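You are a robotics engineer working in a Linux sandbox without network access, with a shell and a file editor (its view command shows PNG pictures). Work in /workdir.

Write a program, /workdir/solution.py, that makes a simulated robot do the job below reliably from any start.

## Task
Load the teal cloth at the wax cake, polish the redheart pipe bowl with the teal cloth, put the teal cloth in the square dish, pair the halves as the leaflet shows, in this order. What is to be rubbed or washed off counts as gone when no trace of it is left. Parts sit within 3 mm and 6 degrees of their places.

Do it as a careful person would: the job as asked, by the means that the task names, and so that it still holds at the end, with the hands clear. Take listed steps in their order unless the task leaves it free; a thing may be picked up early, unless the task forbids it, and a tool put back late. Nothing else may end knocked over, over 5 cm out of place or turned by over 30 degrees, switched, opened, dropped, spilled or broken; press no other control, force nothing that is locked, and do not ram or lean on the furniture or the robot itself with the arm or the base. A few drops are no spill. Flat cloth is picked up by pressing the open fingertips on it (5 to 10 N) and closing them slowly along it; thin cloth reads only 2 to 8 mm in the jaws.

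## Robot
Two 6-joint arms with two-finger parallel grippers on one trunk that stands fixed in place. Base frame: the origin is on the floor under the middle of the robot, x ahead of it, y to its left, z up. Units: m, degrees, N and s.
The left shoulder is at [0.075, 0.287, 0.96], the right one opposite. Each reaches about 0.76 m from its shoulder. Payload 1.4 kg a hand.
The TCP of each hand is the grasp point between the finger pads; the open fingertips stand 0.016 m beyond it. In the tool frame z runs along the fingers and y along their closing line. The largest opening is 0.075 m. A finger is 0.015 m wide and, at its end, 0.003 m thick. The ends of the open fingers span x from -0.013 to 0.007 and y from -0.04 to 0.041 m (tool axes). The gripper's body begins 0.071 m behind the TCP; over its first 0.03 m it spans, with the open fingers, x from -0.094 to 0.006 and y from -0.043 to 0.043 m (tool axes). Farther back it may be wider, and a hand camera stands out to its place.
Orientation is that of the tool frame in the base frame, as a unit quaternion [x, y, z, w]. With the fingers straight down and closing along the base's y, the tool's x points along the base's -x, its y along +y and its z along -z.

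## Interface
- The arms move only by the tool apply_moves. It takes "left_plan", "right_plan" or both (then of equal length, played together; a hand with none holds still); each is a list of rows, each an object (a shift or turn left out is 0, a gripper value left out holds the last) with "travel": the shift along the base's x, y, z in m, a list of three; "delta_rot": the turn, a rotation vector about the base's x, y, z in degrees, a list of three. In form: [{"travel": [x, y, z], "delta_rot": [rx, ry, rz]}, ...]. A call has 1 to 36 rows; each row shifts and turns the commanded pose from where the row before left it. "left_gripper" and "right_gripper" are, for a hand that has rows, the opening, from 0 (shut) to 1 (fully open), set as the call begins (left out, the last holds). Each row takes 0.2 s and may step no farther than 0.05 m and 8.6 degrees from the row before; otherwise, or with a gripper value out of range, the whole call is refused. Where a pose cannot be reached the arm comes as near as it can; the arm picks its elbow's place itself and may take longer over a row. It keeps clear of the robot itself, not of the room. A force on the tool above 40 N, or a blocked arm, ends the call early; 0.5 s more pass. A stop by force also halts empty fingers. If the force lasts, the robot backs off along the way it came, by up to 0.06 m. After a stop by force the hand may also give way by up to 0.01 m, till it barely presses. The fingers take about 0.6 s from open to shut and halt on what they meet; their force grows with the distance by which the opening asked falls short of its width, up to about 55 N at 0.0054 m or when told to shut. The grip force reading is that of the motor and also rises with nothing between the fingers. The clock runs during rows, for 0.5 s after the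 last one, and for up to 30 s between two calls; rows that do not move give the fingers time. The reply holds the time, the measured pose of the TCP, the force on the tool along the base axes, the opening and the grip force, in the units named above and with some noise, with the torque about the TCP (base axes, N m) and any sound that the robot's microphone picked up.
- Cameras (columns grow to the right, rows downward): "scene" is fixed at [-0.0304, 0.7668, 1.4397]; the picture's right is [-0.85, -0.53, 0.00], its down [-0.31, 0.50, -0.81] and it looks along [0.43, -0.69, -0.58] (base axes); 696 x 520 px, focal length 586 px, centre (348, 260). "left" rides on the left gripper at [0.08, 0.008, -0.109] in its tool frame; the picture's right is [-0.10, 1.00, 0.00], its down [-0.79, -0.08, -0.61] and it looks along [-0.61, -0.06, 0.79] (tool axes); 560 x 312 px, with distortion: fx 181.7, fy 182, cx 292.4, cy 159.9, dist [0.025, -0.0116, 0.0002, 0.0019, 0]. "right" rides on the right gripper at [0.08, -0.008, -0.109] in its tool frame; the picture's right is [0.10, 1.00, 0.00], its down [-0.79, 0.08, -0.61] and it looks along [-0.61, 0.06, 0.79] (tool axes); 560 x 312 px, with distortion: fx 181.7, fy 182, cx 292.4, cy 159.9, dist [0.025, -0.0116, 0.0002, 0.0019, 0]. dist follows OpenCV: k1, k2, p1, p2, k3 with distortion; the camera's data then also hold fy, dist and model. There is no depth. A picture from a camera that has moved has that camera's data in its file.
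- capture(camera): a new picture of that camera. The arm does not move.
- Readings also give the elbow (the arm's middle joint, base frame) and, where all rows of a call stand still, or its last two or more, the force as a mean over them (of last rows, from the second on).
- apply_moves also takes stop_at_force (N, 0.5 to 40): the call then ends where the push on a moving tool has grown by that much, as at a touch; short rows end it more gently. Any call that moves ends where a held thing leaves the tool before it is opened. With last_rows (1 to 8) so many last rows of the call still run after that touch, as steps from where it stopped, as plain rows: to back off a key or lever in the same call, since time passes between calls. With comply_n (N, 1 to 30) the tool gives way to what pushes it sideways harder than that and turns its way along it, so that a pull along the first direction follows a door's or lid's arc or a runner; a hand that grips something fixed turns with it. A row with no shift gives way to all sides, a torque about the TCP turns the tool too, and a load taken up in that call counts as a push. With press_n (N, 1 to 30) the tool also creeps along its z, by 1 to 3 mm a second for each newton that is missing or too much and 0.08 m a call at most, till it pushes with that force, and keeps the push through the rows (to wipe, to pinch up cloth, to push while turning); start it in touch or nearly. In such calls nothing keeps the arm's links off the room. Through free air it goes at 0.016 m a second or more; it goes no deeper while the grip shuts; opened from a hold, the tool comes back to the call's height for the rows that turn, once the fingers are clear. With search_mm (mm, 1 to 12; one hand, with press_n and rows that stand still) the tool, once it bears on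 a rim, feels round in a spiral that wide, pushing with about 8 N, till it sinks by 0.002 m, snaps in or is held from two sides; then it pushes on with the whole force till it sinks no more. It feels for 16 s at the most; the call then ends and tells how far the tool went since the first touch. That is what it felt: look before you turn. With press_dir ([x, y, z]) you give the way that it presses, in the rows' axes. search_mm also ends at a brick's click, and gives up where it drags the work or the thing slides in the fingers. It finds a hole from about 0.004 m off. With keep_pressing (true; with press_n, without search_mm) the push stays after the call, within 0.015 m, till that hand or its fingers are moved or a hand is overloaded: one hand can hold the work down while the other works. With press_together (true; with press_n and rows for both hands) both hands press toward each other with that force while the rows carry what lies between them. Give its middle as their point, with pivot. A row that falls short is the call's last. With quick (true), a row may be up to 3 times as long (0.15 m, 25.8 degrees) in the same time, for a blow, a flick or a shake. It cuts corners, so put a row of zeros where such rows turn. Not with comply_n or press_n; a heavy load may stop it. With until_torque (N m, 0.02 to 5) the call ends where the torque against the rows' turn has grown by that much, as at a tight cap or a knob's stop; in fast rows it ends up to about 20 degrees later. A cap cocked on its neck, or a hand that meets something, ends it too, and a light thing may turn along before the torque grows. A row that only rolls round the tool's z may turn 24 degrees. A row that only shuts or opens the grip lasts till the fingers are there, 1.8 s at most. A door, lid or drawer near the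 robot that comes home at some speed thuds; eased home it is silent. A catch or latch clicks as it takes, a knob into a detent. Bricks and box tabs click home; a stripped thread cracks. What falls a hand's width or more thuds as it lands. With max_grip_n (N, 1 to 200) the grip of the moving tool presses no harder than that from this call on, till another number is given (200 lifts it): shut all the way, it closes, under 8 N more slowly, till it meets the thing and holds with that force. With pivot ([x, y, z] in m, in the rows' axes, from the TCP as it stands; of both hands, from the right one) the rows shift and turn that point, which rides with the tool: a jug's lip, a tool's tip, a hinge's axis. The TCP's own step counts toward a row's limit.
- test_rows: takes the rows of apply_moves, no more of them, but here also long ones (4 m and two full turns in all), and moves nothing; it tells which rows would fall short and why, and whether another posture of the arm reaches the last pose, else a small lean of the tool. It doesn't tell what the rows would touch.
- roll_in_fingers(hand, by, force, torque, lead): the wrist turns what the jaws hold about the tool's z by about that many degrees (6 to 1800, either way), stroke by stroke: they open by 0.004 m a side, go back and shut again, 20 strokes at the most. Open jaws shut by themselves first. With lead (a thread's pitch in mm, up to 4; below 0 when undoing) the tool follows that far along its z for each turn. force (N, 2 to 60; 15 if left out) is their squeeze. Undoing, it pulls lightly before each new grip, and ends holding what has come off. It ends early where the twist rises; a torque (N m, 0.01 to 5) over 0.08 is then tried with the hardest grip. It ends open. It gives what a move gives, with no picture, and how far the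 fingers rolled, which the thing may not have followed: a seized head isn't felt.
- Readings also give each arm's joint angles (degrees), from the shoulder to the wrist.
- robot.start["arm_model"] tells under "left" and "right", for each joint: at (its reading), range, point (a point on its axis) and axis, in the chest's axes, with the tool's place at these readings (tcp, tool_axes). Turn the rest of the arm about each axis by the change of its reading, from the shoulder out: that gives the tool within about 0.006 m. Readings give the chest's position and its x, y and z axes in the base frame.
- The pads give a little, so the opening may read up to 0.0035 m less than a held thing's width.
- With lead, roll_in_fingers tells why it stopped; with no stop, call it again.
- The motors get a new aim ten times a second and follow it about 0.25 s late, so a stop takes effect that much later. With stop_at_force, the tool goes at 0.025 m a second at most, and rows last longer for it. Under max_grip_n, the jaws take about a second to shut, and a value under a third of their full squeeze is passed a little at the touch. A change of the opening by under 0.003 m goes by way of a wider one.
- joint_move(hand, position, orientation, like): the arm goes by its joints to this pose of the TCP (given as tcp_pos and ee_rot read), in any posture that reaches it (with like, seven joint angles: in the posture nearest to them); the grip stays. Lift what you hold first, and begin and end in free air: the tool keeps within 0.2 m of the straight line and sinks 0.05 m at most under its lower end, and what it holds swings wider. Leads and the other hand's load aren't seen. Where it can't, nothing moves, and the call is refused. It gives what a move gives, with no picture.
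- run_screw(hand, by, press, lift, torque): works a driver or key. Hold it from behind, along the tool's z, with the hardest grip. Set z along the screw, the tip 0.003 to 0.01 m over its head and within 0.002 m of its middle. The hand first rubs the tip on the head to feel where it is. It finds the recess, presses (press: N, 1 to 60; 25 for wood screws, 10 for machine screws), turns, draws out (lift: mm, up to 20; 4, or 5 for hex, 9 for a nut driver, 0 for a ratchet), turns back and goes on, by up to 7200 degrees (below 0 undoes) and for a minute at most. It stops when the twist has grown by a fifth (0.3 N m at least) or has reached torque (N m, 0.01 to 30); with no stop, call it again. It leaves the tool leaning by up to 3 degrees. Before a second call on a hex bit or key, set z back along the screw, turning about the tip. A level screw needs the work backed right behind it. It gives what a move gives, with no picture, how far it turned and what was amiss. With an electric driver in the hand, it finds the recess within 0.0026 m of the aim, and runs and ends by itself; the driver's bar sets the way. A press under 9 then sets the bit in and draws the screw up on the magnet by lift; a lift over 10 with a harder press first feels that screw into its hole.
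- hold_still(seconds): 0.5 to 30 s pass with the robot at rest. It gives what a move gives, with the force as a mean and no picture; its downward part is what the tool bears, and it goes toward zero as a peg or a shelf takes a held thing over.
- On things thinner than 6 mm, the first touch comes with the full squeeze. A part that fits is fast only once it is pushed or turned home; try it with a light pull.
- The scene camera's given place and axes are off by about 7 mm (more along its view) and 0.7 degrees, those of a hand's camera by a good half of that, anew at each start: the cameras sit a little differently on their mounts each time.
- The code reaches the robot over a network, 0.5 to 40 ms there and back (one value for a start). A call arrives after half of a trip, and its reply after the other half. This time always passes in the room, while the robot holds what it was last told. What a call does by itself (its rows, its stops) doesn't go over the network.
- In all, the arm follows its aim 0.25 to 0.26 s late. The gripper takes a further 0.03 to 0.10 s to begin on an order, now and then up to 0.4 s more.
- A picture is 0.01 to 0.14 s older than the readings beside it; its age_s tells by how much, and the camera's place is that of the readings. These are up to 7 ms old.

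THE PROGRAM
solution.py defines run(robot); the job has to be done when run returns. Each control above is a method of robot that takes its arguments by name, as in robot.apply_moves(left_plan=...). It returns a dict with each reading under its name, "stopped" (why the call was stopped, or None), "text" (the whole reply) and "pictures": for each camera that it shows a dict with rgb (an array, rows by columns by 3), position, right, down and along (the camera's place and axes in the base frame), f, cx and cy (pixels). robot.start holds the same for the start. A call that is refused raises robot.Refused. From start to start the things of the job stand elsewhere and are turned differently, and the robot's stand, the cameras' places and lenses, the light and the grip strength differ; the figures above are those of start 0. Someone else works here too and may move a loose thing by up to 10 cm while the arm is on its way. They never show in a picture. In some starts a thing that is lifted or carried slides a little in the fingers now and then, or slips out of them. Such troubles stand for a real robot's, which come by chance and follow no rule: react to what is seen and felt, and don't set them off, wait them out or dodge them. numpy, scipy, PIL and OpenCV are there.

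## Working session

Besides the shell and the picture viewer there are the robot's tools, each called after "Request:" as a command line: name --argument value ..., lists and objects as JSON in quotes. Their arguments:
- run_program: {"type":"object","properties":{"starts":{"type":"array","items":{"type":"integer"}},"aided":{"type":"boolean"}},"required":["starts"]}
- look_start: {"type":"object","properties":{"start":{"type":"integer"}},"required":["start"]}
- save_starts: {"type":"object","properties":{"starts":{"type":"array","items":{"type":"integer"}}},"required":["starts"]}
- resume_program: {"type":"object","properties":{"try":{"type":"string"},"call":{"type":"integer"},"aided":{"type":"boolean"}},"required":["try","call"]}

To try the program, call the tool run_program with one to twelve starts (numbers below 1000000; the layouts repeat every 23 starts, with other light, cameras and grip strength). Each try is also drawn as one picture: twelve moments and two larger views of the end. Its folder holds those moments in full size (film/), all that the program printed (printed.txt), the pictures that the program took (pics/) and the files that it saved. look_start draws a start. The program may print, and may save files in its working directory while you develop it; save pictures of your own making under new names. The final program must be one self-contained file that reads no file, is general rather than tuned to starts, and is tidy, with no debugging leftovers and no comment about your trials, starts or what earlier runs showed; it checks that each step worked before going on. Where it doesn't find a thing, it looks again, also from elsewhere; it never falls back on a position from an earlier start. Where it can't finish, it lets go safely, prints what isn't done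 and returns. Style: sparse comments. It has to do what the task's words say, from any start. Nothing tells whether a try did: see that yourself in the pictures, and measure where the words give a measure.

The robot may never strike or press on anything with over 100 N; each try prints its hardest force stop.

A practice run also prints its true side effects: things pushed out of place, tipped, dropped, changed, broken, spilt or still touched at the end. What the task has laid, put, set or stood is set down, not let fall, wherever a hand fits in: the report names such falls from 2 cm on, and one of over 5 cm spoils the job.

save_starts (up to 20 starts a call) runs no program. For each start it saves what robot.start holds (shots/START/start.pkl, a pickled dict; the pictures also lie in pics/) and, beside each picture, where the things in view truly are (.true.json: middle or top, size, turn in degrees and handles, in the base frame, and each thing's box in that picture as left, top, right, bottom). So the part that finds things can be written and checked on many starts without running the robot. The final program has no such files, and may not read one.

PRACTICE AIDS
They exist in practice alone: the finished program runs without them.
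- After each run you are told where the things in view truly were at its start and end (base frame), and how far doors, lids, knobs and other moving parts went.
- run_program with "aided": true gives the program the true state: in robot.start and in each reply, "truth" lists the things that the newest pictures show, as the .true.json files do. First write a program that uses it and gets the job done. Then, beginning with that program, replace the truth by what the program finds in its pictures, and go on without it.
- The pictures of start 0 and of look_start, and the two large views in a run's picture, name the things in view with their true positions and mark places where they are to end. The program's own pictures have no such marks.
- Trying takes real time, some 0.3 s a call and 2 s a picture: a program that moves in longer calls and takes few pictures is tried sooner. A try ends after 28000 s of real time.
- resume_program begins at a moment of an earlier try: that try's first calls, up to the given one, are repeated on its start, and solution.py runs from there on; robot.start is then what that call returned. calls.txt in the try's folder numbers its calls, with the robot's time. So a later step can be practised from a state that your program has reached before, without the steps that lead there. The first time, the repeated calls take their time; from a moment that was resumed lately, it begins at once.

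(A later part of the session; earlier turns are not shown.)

```bash
cd /workdir && ls && wc -l src/*.py
```

```text
__pycache__
bl.py
build.py
bundle.py
crop.py
dev.py
driver.py
errm.py
exa.py
exp.py
exs.py
final.py
fing.py
fm.py
fm2.py
gam.py
ht.py
hu.py
lagd.py
lean.py
mer.py
mont.py
mos.py
near.py
old
pics
pl.py
rk.py
rk2.py
rk3.py
runs
seat.sh
shots
show.py
sl2.py
sl3.py
sl4.py
sl5.py
sl6.py
slips.py
sn.py
snm.py
solution.py
spot.py
src
start0
sub.py
surv.py
t1.py
t10.py
t11.py
t2.py
t2a.txt
t2b.txt
t2c.txt
t3.py
t4.py
t5.py
t6.py
t7.py
t8.py
t9.py
top.py
tr.sh
truth.py
unused.py
v
vis.py
x_body.py
x_drag.py
x_drop.py
x_far.py
x_pair.py
x_rack.py
x_spot.py
   157 src/a_kin.py
   176 src/b_shapes.py
   231 src/c_view.py
   292 src/d_arms.py
   495 src/e_world.py
   244 src/f_plan.py
   419 src/g_hands.py
   299 src/h_job.py
    30 src/hooks.py
  2343 total
```

```bash
cd /workdir && cat runs/037_start27/printed.txt; echo; cat runs/037_start104/printed.txt; cat mont.py; python mont.py 037_start27 "311 594 596 599 602 605 607 609 613 616 638 640" 3 1
```

```text
Setback: the holly bowl is not where it was.
Setback: the holly bowl is not where it was.
Setback: the holly bowl is not where it was.
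Setback: the holly bowl is not where it was.
Setback: the holly bowl is not where it was.
Setback: the holly bowl is not where it was.
Setback: the holly bowl is not where it was.
Setback: these are not in their places: holly bowl, holly stem.
Not done: pairing the halves (these are not in their places: holly bowl, holly stem)

Setback: the redheart bowl does not go into its place.
Setback: the left arm was stopped: stopped in row 8 (left hand): the force on the tool passed its limit at 40 N (the readings are from after the stop); the commanded pose is now the measured one.
Setback: the right arm was stopped: stopped in row 9 (right hand): the held thing left the tool; the commanded pose is now the measured one.
Setback: the purpleheart stem did not get to its place.
Setback: the purpleheart stem did not get to its place.
Setback: a part is out of reach.
Setback: a part is out of reach.
Setback: a part is out of reach.
Setback: the purpleheart stem did not get to its place.
Setback: a part is out of reach.
Setback: these are not in their places: purpleheart stem.
Not done: pairing the halves (these are not in their places: purpleheart stem)
"""mont.py RUN "names" cols scale crop(l,t,r,b): plain montage -> v/a.jpg"""
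import sys,glob,cv2,numpy as np
run,names,cols,scale=sys.argv[1],sys.argv[2].split(),int(sys.argv[3]),float(sys.argv[4]); crop=eval(sys.argv[5]) if len(sys.argv)>5 else None
ims=[]
for n in names:
    f=glob.glob(f'/workdir/runs/{run}/pics/{int(n):03d}_*.png')[0]; im=cv2.imread(f)
    if crop: im=im[crop[1]:crop[3],crop[0]:crop[2]]
    im=cv2.resize(im,None,fx=scale,fy=scale,interpolation=cv2.INTER_CUBIC); cv2.putText(im,n,(4,18),0,.6,(0,0,255),2); ims.append(im)
ims+=[ims[0]*0]*(-len(ims)%cols)
cv2.imwrite('/workdir/v/a.jpg',np.vstack([np.hstack(ims[i:i+cols]) for i in range(0,len(ims),cols)]))
```

View /workdir/v/a.jpg

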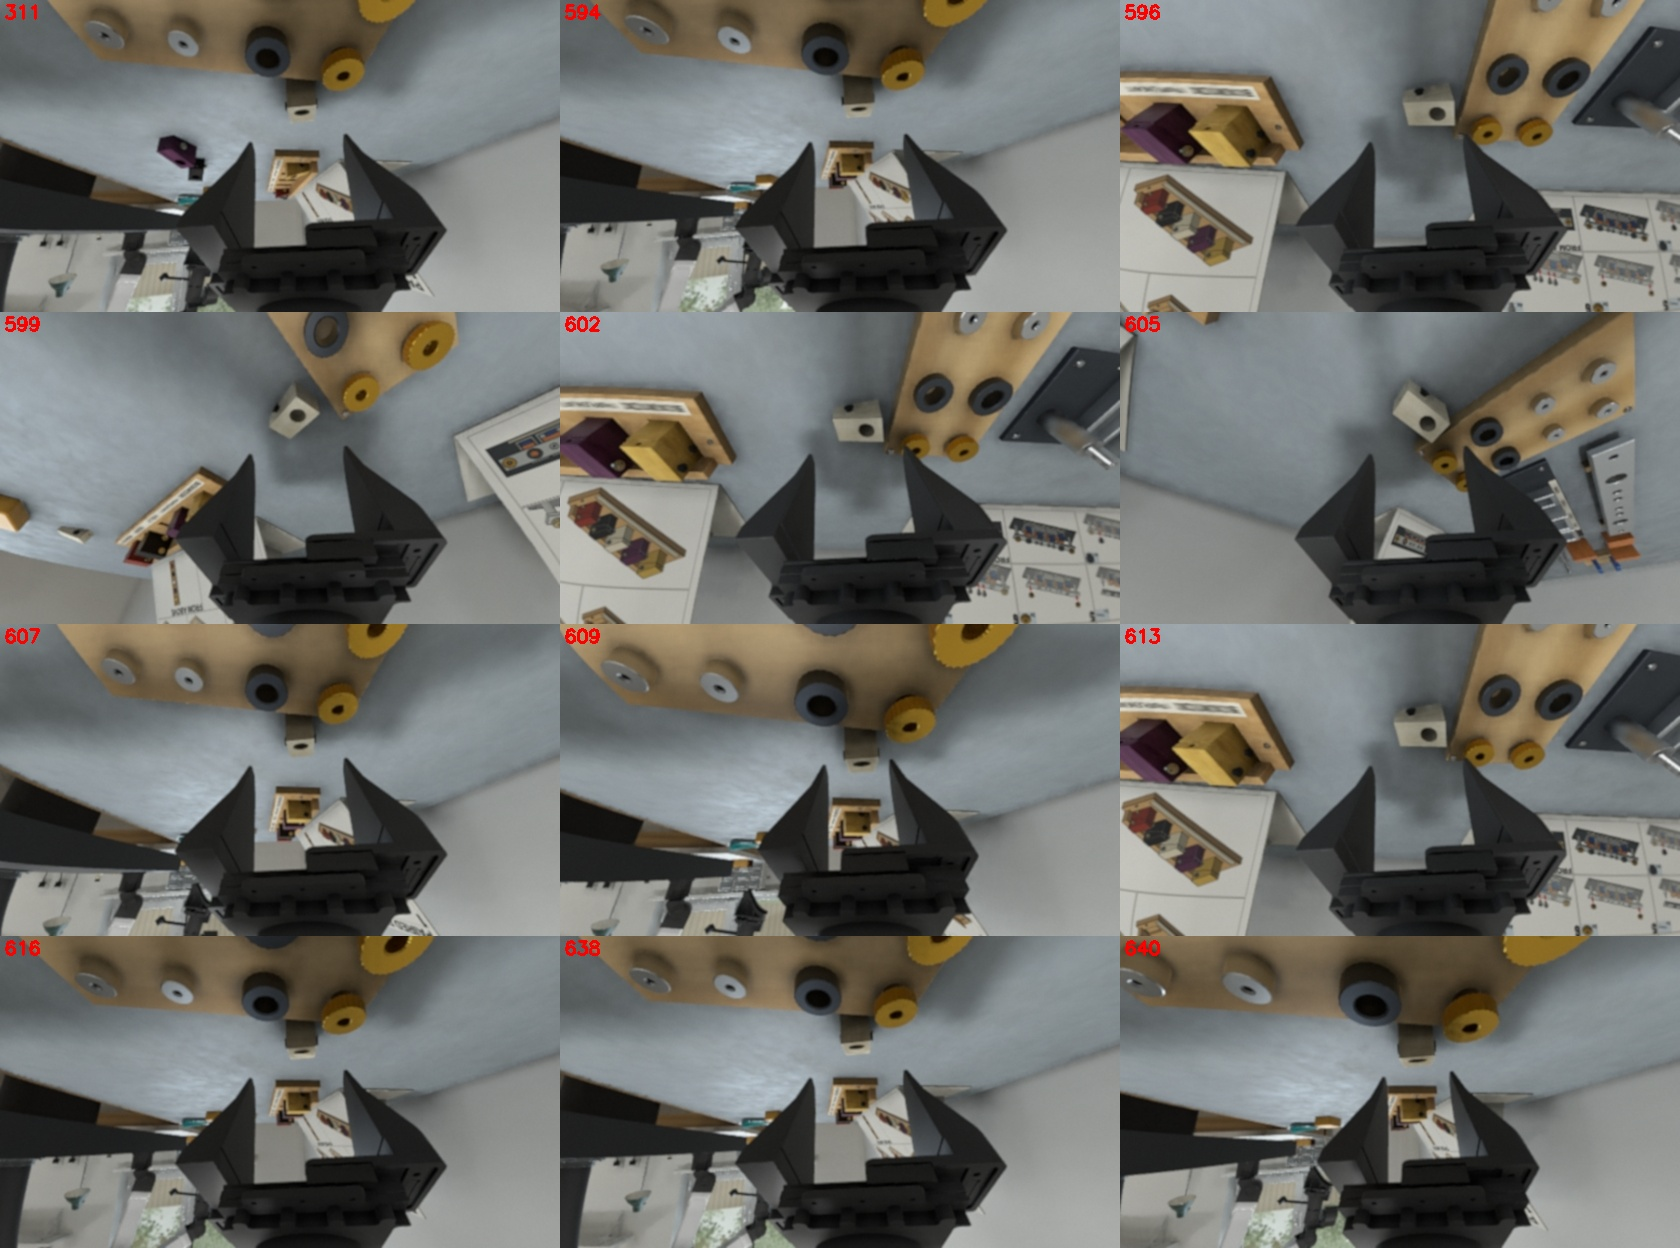

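```bash
cd /workdir && cat src/c_view.py
```

```text
from b_shapes import *


class View:
    """One picture with its camera model. T is the camera's pose in the base frame."""

    def __init__(self, picture):
        self.rgb = np.ascontiguousarray(picture['rgb'], np.float32)
        u, _, vt = np.linalg.svd(np.column_stack([picture['right'], picture['down'], picture['along']]))
        self.T = pose(u @ vt, picture['position'])
        self.f = np.array([picture['f'], picture.get('fy', picture['f'])])
        self.c = np.array([picture['cx'], picture['cy']]) - 0.5
        self.dist = np.asarray(picture.get('dist', np.zeros(5)), float)
        self.size = np.array(self.rgb.shape[1::-1])
        self.hidden = np.zeros(self.rgb.shape[:2], bool)

    def pixels(self, P):
        """Pixels of points given in the camera's frame."""
        k1, k2, p1, p2, _ = self.dist
        depth = np.maximum(P[..., 2], 1e-3)
        x, y = np.clip(P[..., 0] / depth, -2.2, 2.2), np.clip(P[..., 1] / depth, -2.2, 2.2)
        r2 = np.minimum(x * x + y * y, 3.6)
        k = 1 + k1 * r2 + k2 * r2 * r2
        return np.stack([x * k + 2 * p1 * x * y + p2 * (r2 + 2 * x * x),
                         y * k + p1 * (r2 + 2 * y * y) + 2 * p2 * x * y], -1) * self.f + self.c

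    def project(self, P):
        return self.pixels(apply(inv(self.T), P))

    def rays(self, uv):
        uv = np.asarray(uv, float)
        P = np.concatenate([(uv - self.c) / self.f, np.ones(uv.shape[:-1] + (1,))], -1)
        for _ in range(5):
            P[..., :2] += (uv - self.pixels(P)) / self.f
        return P

    def on_level(self, uv, z):
        d = self.rays(uv) @ self.T[:3, :3].T
        return self.T[:3, 3] + d * (z - self.T[2, 3]) / np.minimum(d[..., 2:], -1e-3)

    def shows(self, uv, border=3, unhidden=True):
        inside = ((uv > border) & (uv < self.size - 1 - border)).all(-1)
        u, v = np.moveaxis(np.clip(np.rint(uv), 0, self.size - 1).astype(int), -1, 0)
        return inside & ~(self.hidden[v, u] & unhidden)

    def sample(self, image, uv):
        flat = uv.reshape(len(uv), -1, 2).astype(np.float32)
        out = cv2.remap(image, flat, None, cv2.INTER_CUBIC, borderMode=cv2.BORDER_REPLICATE)
        return out.reshape(uv.shape[:-1] + image.shape[2:])

    def depth(self, P):
        return (P - self.T[:3, 3]) @ self.T[:3, 2]

    def cover(self, pieces, grow=0):
        """The pixels that convex pieces, given by their corners, cover."""
        mask = np.zeros(self.hidden.shape, np.uint8)
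        for P in pieces:
            if self.depth(P).max() > 0.02:
                hull = cv2.convexHull(np.rint(self.project(P) * 16).astype(np.int32))
                cv2.fillConvexPoly(mask, hull, 1, cv2.LINE_8, 4)
        return cv2.dilate(mask, cv2.getStructuringElement(cv2.MORPH_ELLIPSE, (2 * grow + 1,) * 2)) > 0

    def read_colours(self):
        """How much each pixel looks like each material, judged against the table's own colour."""
        log = np.log(cv2.GaussianBlur(self.rgb, (0, 0), 0.6) + 6)
        tint = np.dstack([log[..., 0] - log[..., 1], log[..., 2] - log[..., 1], log.mean(2)])
        uv = np.stack(np.meshgrid(np.arange(2, self.size[0], 5), np.arange(2, self.size[1], 5)), -1).reshape(-1, 2)
        x, y, _ = self.on_level(uv, TABLE).T
        samples = tint[uv[:, 1], uv[:, 0]]
        plain = self.shows(uv) & (norm(samples[:, :2]) < 0.3) & (samples[:, 2] > 4.1)
        near = plain & (x > 0.22) & (x < 0.7) & (y > -0.35) & (y < 0.5)
        samples = samples[near if near.sum() > 200 else plain if plain.any() else slice(None)]
        blueness = samples[:, 1] - samples[:, 0]
        self.tint = tint - np.median(samples[blueness >= np.median(blueness)], 0).astype(np.float32)
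        a, b, light = np.moveaxis(self.tint, -1, 0)
        hue, vivid = np.degrees(np.arctan2(b, a)), np.hypot(a, b)

        def hued(middle, width, least):
            return ramp(np.abs(wrap(hue - middle)), width + 8, width) * ramp(vivid, 0.55 * least, least)

        self.maps = {
            'table': ramp(vivid, 0.13, 0.07) * ramp(light, -1.1, -0.8),
            'wood': hued(-64, 14, 0.4),
            'yellow': hued(-72, 7, 0.4),
            'pale': ramp(vivid, 0.36, 0.26) * ramp(0.55 * a - 0.83 * b, 0.05, 0.11) * ramp(light, -0.85, -0.6),
            'dark': ramp(light, -0.75, -1.15) * ramp(vivid, 0.45, 0.3),
            'purple': hued(34, 22, 0.33),
            'red': hued(-18, 16, 0.36),
            'teal': hued(180, 30, 0.4)}


class Body:
    """A shape at a pose, with the covariance of that pose and how well the last fit bore it out."""

    def __init__(self, shape, T, cov=None, material=None):
        self.shape, self.T, self.material = shape, T, material
        self.cov = spread(0.01, 0.01) if cov is None else cov
        self.seen, self.support, self.merit, self.trust = 0, 0., 0., 0.

    def moved(self, T=None, cov=None):
        return Body(self.shape, self.T if T is None else T, self.cov if cov is None else cov, self.material)

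    @property
    def middle(self):
        return apply(self.T, self.shape.middle)

    def pieces(self):
        return [apply(self.T, s.points) for s in self.shape.solids + self.shape.lumps]


def edge_points(view, body, blockers=()):
    """Visible points along a body's edges, with their pixels, their normals and the edge of each."""
    shape, T = body.shape, inv(view.T) @ body.T
    eye = inv(T)[:3, 3]
    A, B, n1, n2 = np.moveaxis(shape.edges, 1, 0)
    front1, front2 = ((eye - A) * n1).sum(1) > 0, ((eye - A) * n2).sum(1) > 0
    length = norm(view.pixels(apply(T, A)) - view.pixels(apply(T, B)))
    trim = np.where(shape.is_mark & (length < 9), 0, 1.5)
    count = np.where(front1 | front2, np.clip(np.rint((length - 2 * trim) / 2), 1, 60), 0).astype(int)
    edge = np.repeat(np.arange(len(A)), count)
    s = (np.arange(len(edge)) - np.repeat(np.cumsum(count) - count, count) + 0.5) / count[edge]
    s = 0.5 + (s - 0.5) * np.maximum(1 - 2 * trim / np.maximum(length, 1e-3), 0)[edge]
    X = A[edge] + s[:, None] * (B - A)[edge]
    P = apply(T, X)
    uv = view.pixels(P)
    along = view.pixels(apply(T, X + 1e-3 * (B - A)[edge])) - uv
    along /= norm(along)[:, None] + 1e-12
    keep = view.shows(uv) & (P[:, 2] > 0.02)
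    for solid in shape.lumps:
        keep &= ~solid.hides(eye, X)
    for solid in shape.solids if len(shape.solids) > 1 else ():
        keep &= ~solid.hides(eye, X, -2e-4)
    for other in blockers:
        if other is not body:
            back = inv(other.T) @ body.T
            for solid in other.shape.solids + other.shape.lumps:
                keep &= ~solid.hides(apply(back, eye), apply(back, X), -2e-4)
    rim = (front1 != front2)[edge]
    X, uv, along, edge, rim = X[keep], uv[keep], along[keep], edge[keep], rim[keep]
    i, j = cKDTree(uv).query_pairs(2.4, output_type='ndarray').T
    clash = (edge[i] != edge[j]) & (np.abs((along[i] * along[j]).sum(1)) > 0.93)
    keep = ~np.isin(np.arange(len(uv)), np.r_[i[clash], j[clash]]) | rim | (trim == 0)[edge]
    return X[keep], uv[keep], np.column_stack([-along[:, 1], along[:, 0]])[keep], edge[keep]


def find_steps(view, uv, normal, edge, reach):
    """Offset along each normal to the colour step nearby, and that step's strength."""
    t = np.arange(-np.ceil(reach) - 3, np.ceil(reach) + 3.01, 0.5)
    along = np.column_stack([normal[:, 1], -normal[:, 0]])
    grid = uv[:, None, None] + t[:, None, None] * normal[:, None, None] + np.array([-0.6, 0.6])[:, None] * along[:, None, None]
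    profile = view.sample(view.rgb, grid).mean(2)
    index = np.arange(len(uv))
    for step in (-1, 1):
        mate = np.clip(index + step, 0, len(uv) - 1)
        profile = 0.7 * profile + 0.3 * profile[np.where(edge[mate] == edge, mate, index)]
    g = norm(ndimage.gaussian_filter1d(profile, 1.3, axis=1, order=1, mode='nearest')) * 2
    contrast = g * 10 / np.sqrt(profile.mean(2).clip(0) + 15)
    peak = np.zeros(g.shape, bool)
    peak[:, 1:-1] = (g[:, 1:-1] >= g[:, :-2]) & (g[:, 1:-1] > g[:, 2:])
    score = np.where(peak & (np.abs(t) <= reach), contrast / (contrast + 12) * np.exp(-0.5 * (t / reach) ** 2), 0)
    k = np.clip(score.argmax(1), 1, len(t) - 2)
    a, b, c = g[index, k - 1], g[index, k], g[index, k + 1]
    offset = t[k] + 0.25 * np.clip((c - a) / np.maximum(2 * b - a - c, 1e-6), -1, 1)
    return offset, np.where(score.max(1) > 0, contrast[index, k], 0)


def match(view, body, blockers, reach):
    X, uv, normal, edge = edge_points(view, body, blockers)
    if len(X) < 3:
        return X[:0], uv[:0], normal[:0], edge[:0], np.zeros(0)
    offset, strength = find_steps(view, uv, normal, edge, reach)
    return X, uv + offset[:, None] * normal, normal, edge, strength ** 2 / (strength ** 2 + 36)


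def pulls(view, body, X, target, normal):
    """Pixel misses along the normals, and how they change as the points move."""
    P = apply(body.T, X)
    uv = view.project(P + 1e-5 * np.eye(4, 3, -1)[:, None])
    return P, ((target - uv[0]) * normal).sum(1), ((uv[1:] - uv[0]) * normal).sum(2).T * 1e5


def lever(P, g, T):
    return np.hstack([g, np.radians(np.cross(P - T[:3, 3], g))])


def fit(view, bodies, sway=None, blockers=(), reaches=(4, 2.5, 2), expected=()):
    """Moves the bodies, and the camera within its covariance sway, until their edges lie on the picture's."""
    camera = Body(None, view.T, sway)
    movers = [camera] + list(bodies)
    first = list(expected) + [m.T for m in movers[len(expected):]]
    prior = block_diag(*[inv(m.cov) for m in movers])
    for reach in reaches:
        found = [match(view, b, blockers, reach) for b in bodies]
        for scale in (reach * 0.7, reach * 0.5, reach * 0.4):
            H = prior.copy()
            drive = prior @ np.concatenate([between(m.T, T) for m, T in zip(movers, first)])
            for k, (body, (X, target, normal, edge, trust)) in enumerate(zip(bodies, found), 1):
                body.seen, body.support = len(X), 0.
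                if len(X):
                    P, miss, g = pulls(view, body, X, target, normal)
                    w = trust / (1 + (miss / scale) ** 2) ** 2
                    body.support = (trust / (1 + (miss / 0.9) ** 4)).mean()
                    w /= 0.4 ** 2 + np.bincount(edge, w)[edge] * 0.15 ** 2
                    J = np.hstack([-lever(P, g, view.T), lever(P, g, body.T)])
                    at = np.r_[0:6, 6 * k:6 * k + 6]
                    H[np.ix_(at, at)] += J.T @ (J * w[:, None])
                    drive[at] += J.T @ (w * miss)
            cov = inv(H)
            for m, d in zip(movers, (cov @ drive).reshape(-1, 6)):
                m.T = nudged(m.T, d)
            view.T = camera.T
    for k, m in enumerate(movers):
        m.cov = cov[6 * k:6 * k + 6, 6 * k:6 * k + 6]
    return camera.cov


def home_in(view, probes, cov, seed=0):
    """Moves the camera, within its covariance, until points with weights lie on the images given with them."""
    rng = np.random.default_rng(seed)
    images = [np.where(view.hidden, 0.4, image).astype(np.float32) for image, _, _ in probes]
    P, weight = np.vstack([p[1] for p in probes]), np.concatenate([p[2] for p in probes])
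    layer = np.concatenate([np.full(len(p[1]), k) for k, p in enumerate(probes)])
    mean, scatter, stiffness = np.zeros(6), cov, inv(cov)
    for step, blur in enumerate((4, 3, 2.5, 2, 1.5, 1.5, 1, 1, 1, 1)):
        stack = np.pad([cv2.GaussianBlur(i, (0, 0), blur) for i in images], ((0, 0), (1, 1), (1, 1)), constant_values=0.4)
        d = rng.multivariate_normal(mean, scatter, 1500 if step < 2 else 400)
        uv = np.clip(np.rint(view.pixels(apply(inv(nudged(view.T, d)), P))) + 1, 0, view.size + 1).astype(int)
        score = stack[layer, uv[..., 1], uv[..., 0]] @ weight / np.abs(weight).sum() - 0.0015 * (d @ stiffness * d).sum(1)
        best = d[np.argsort(-score)[:35]]
        mean, scatter = best.mean(0), 1.3 * np.cov(best.T) + 0.15 * scatter
    view.T = nudged(view.T, mean)
```

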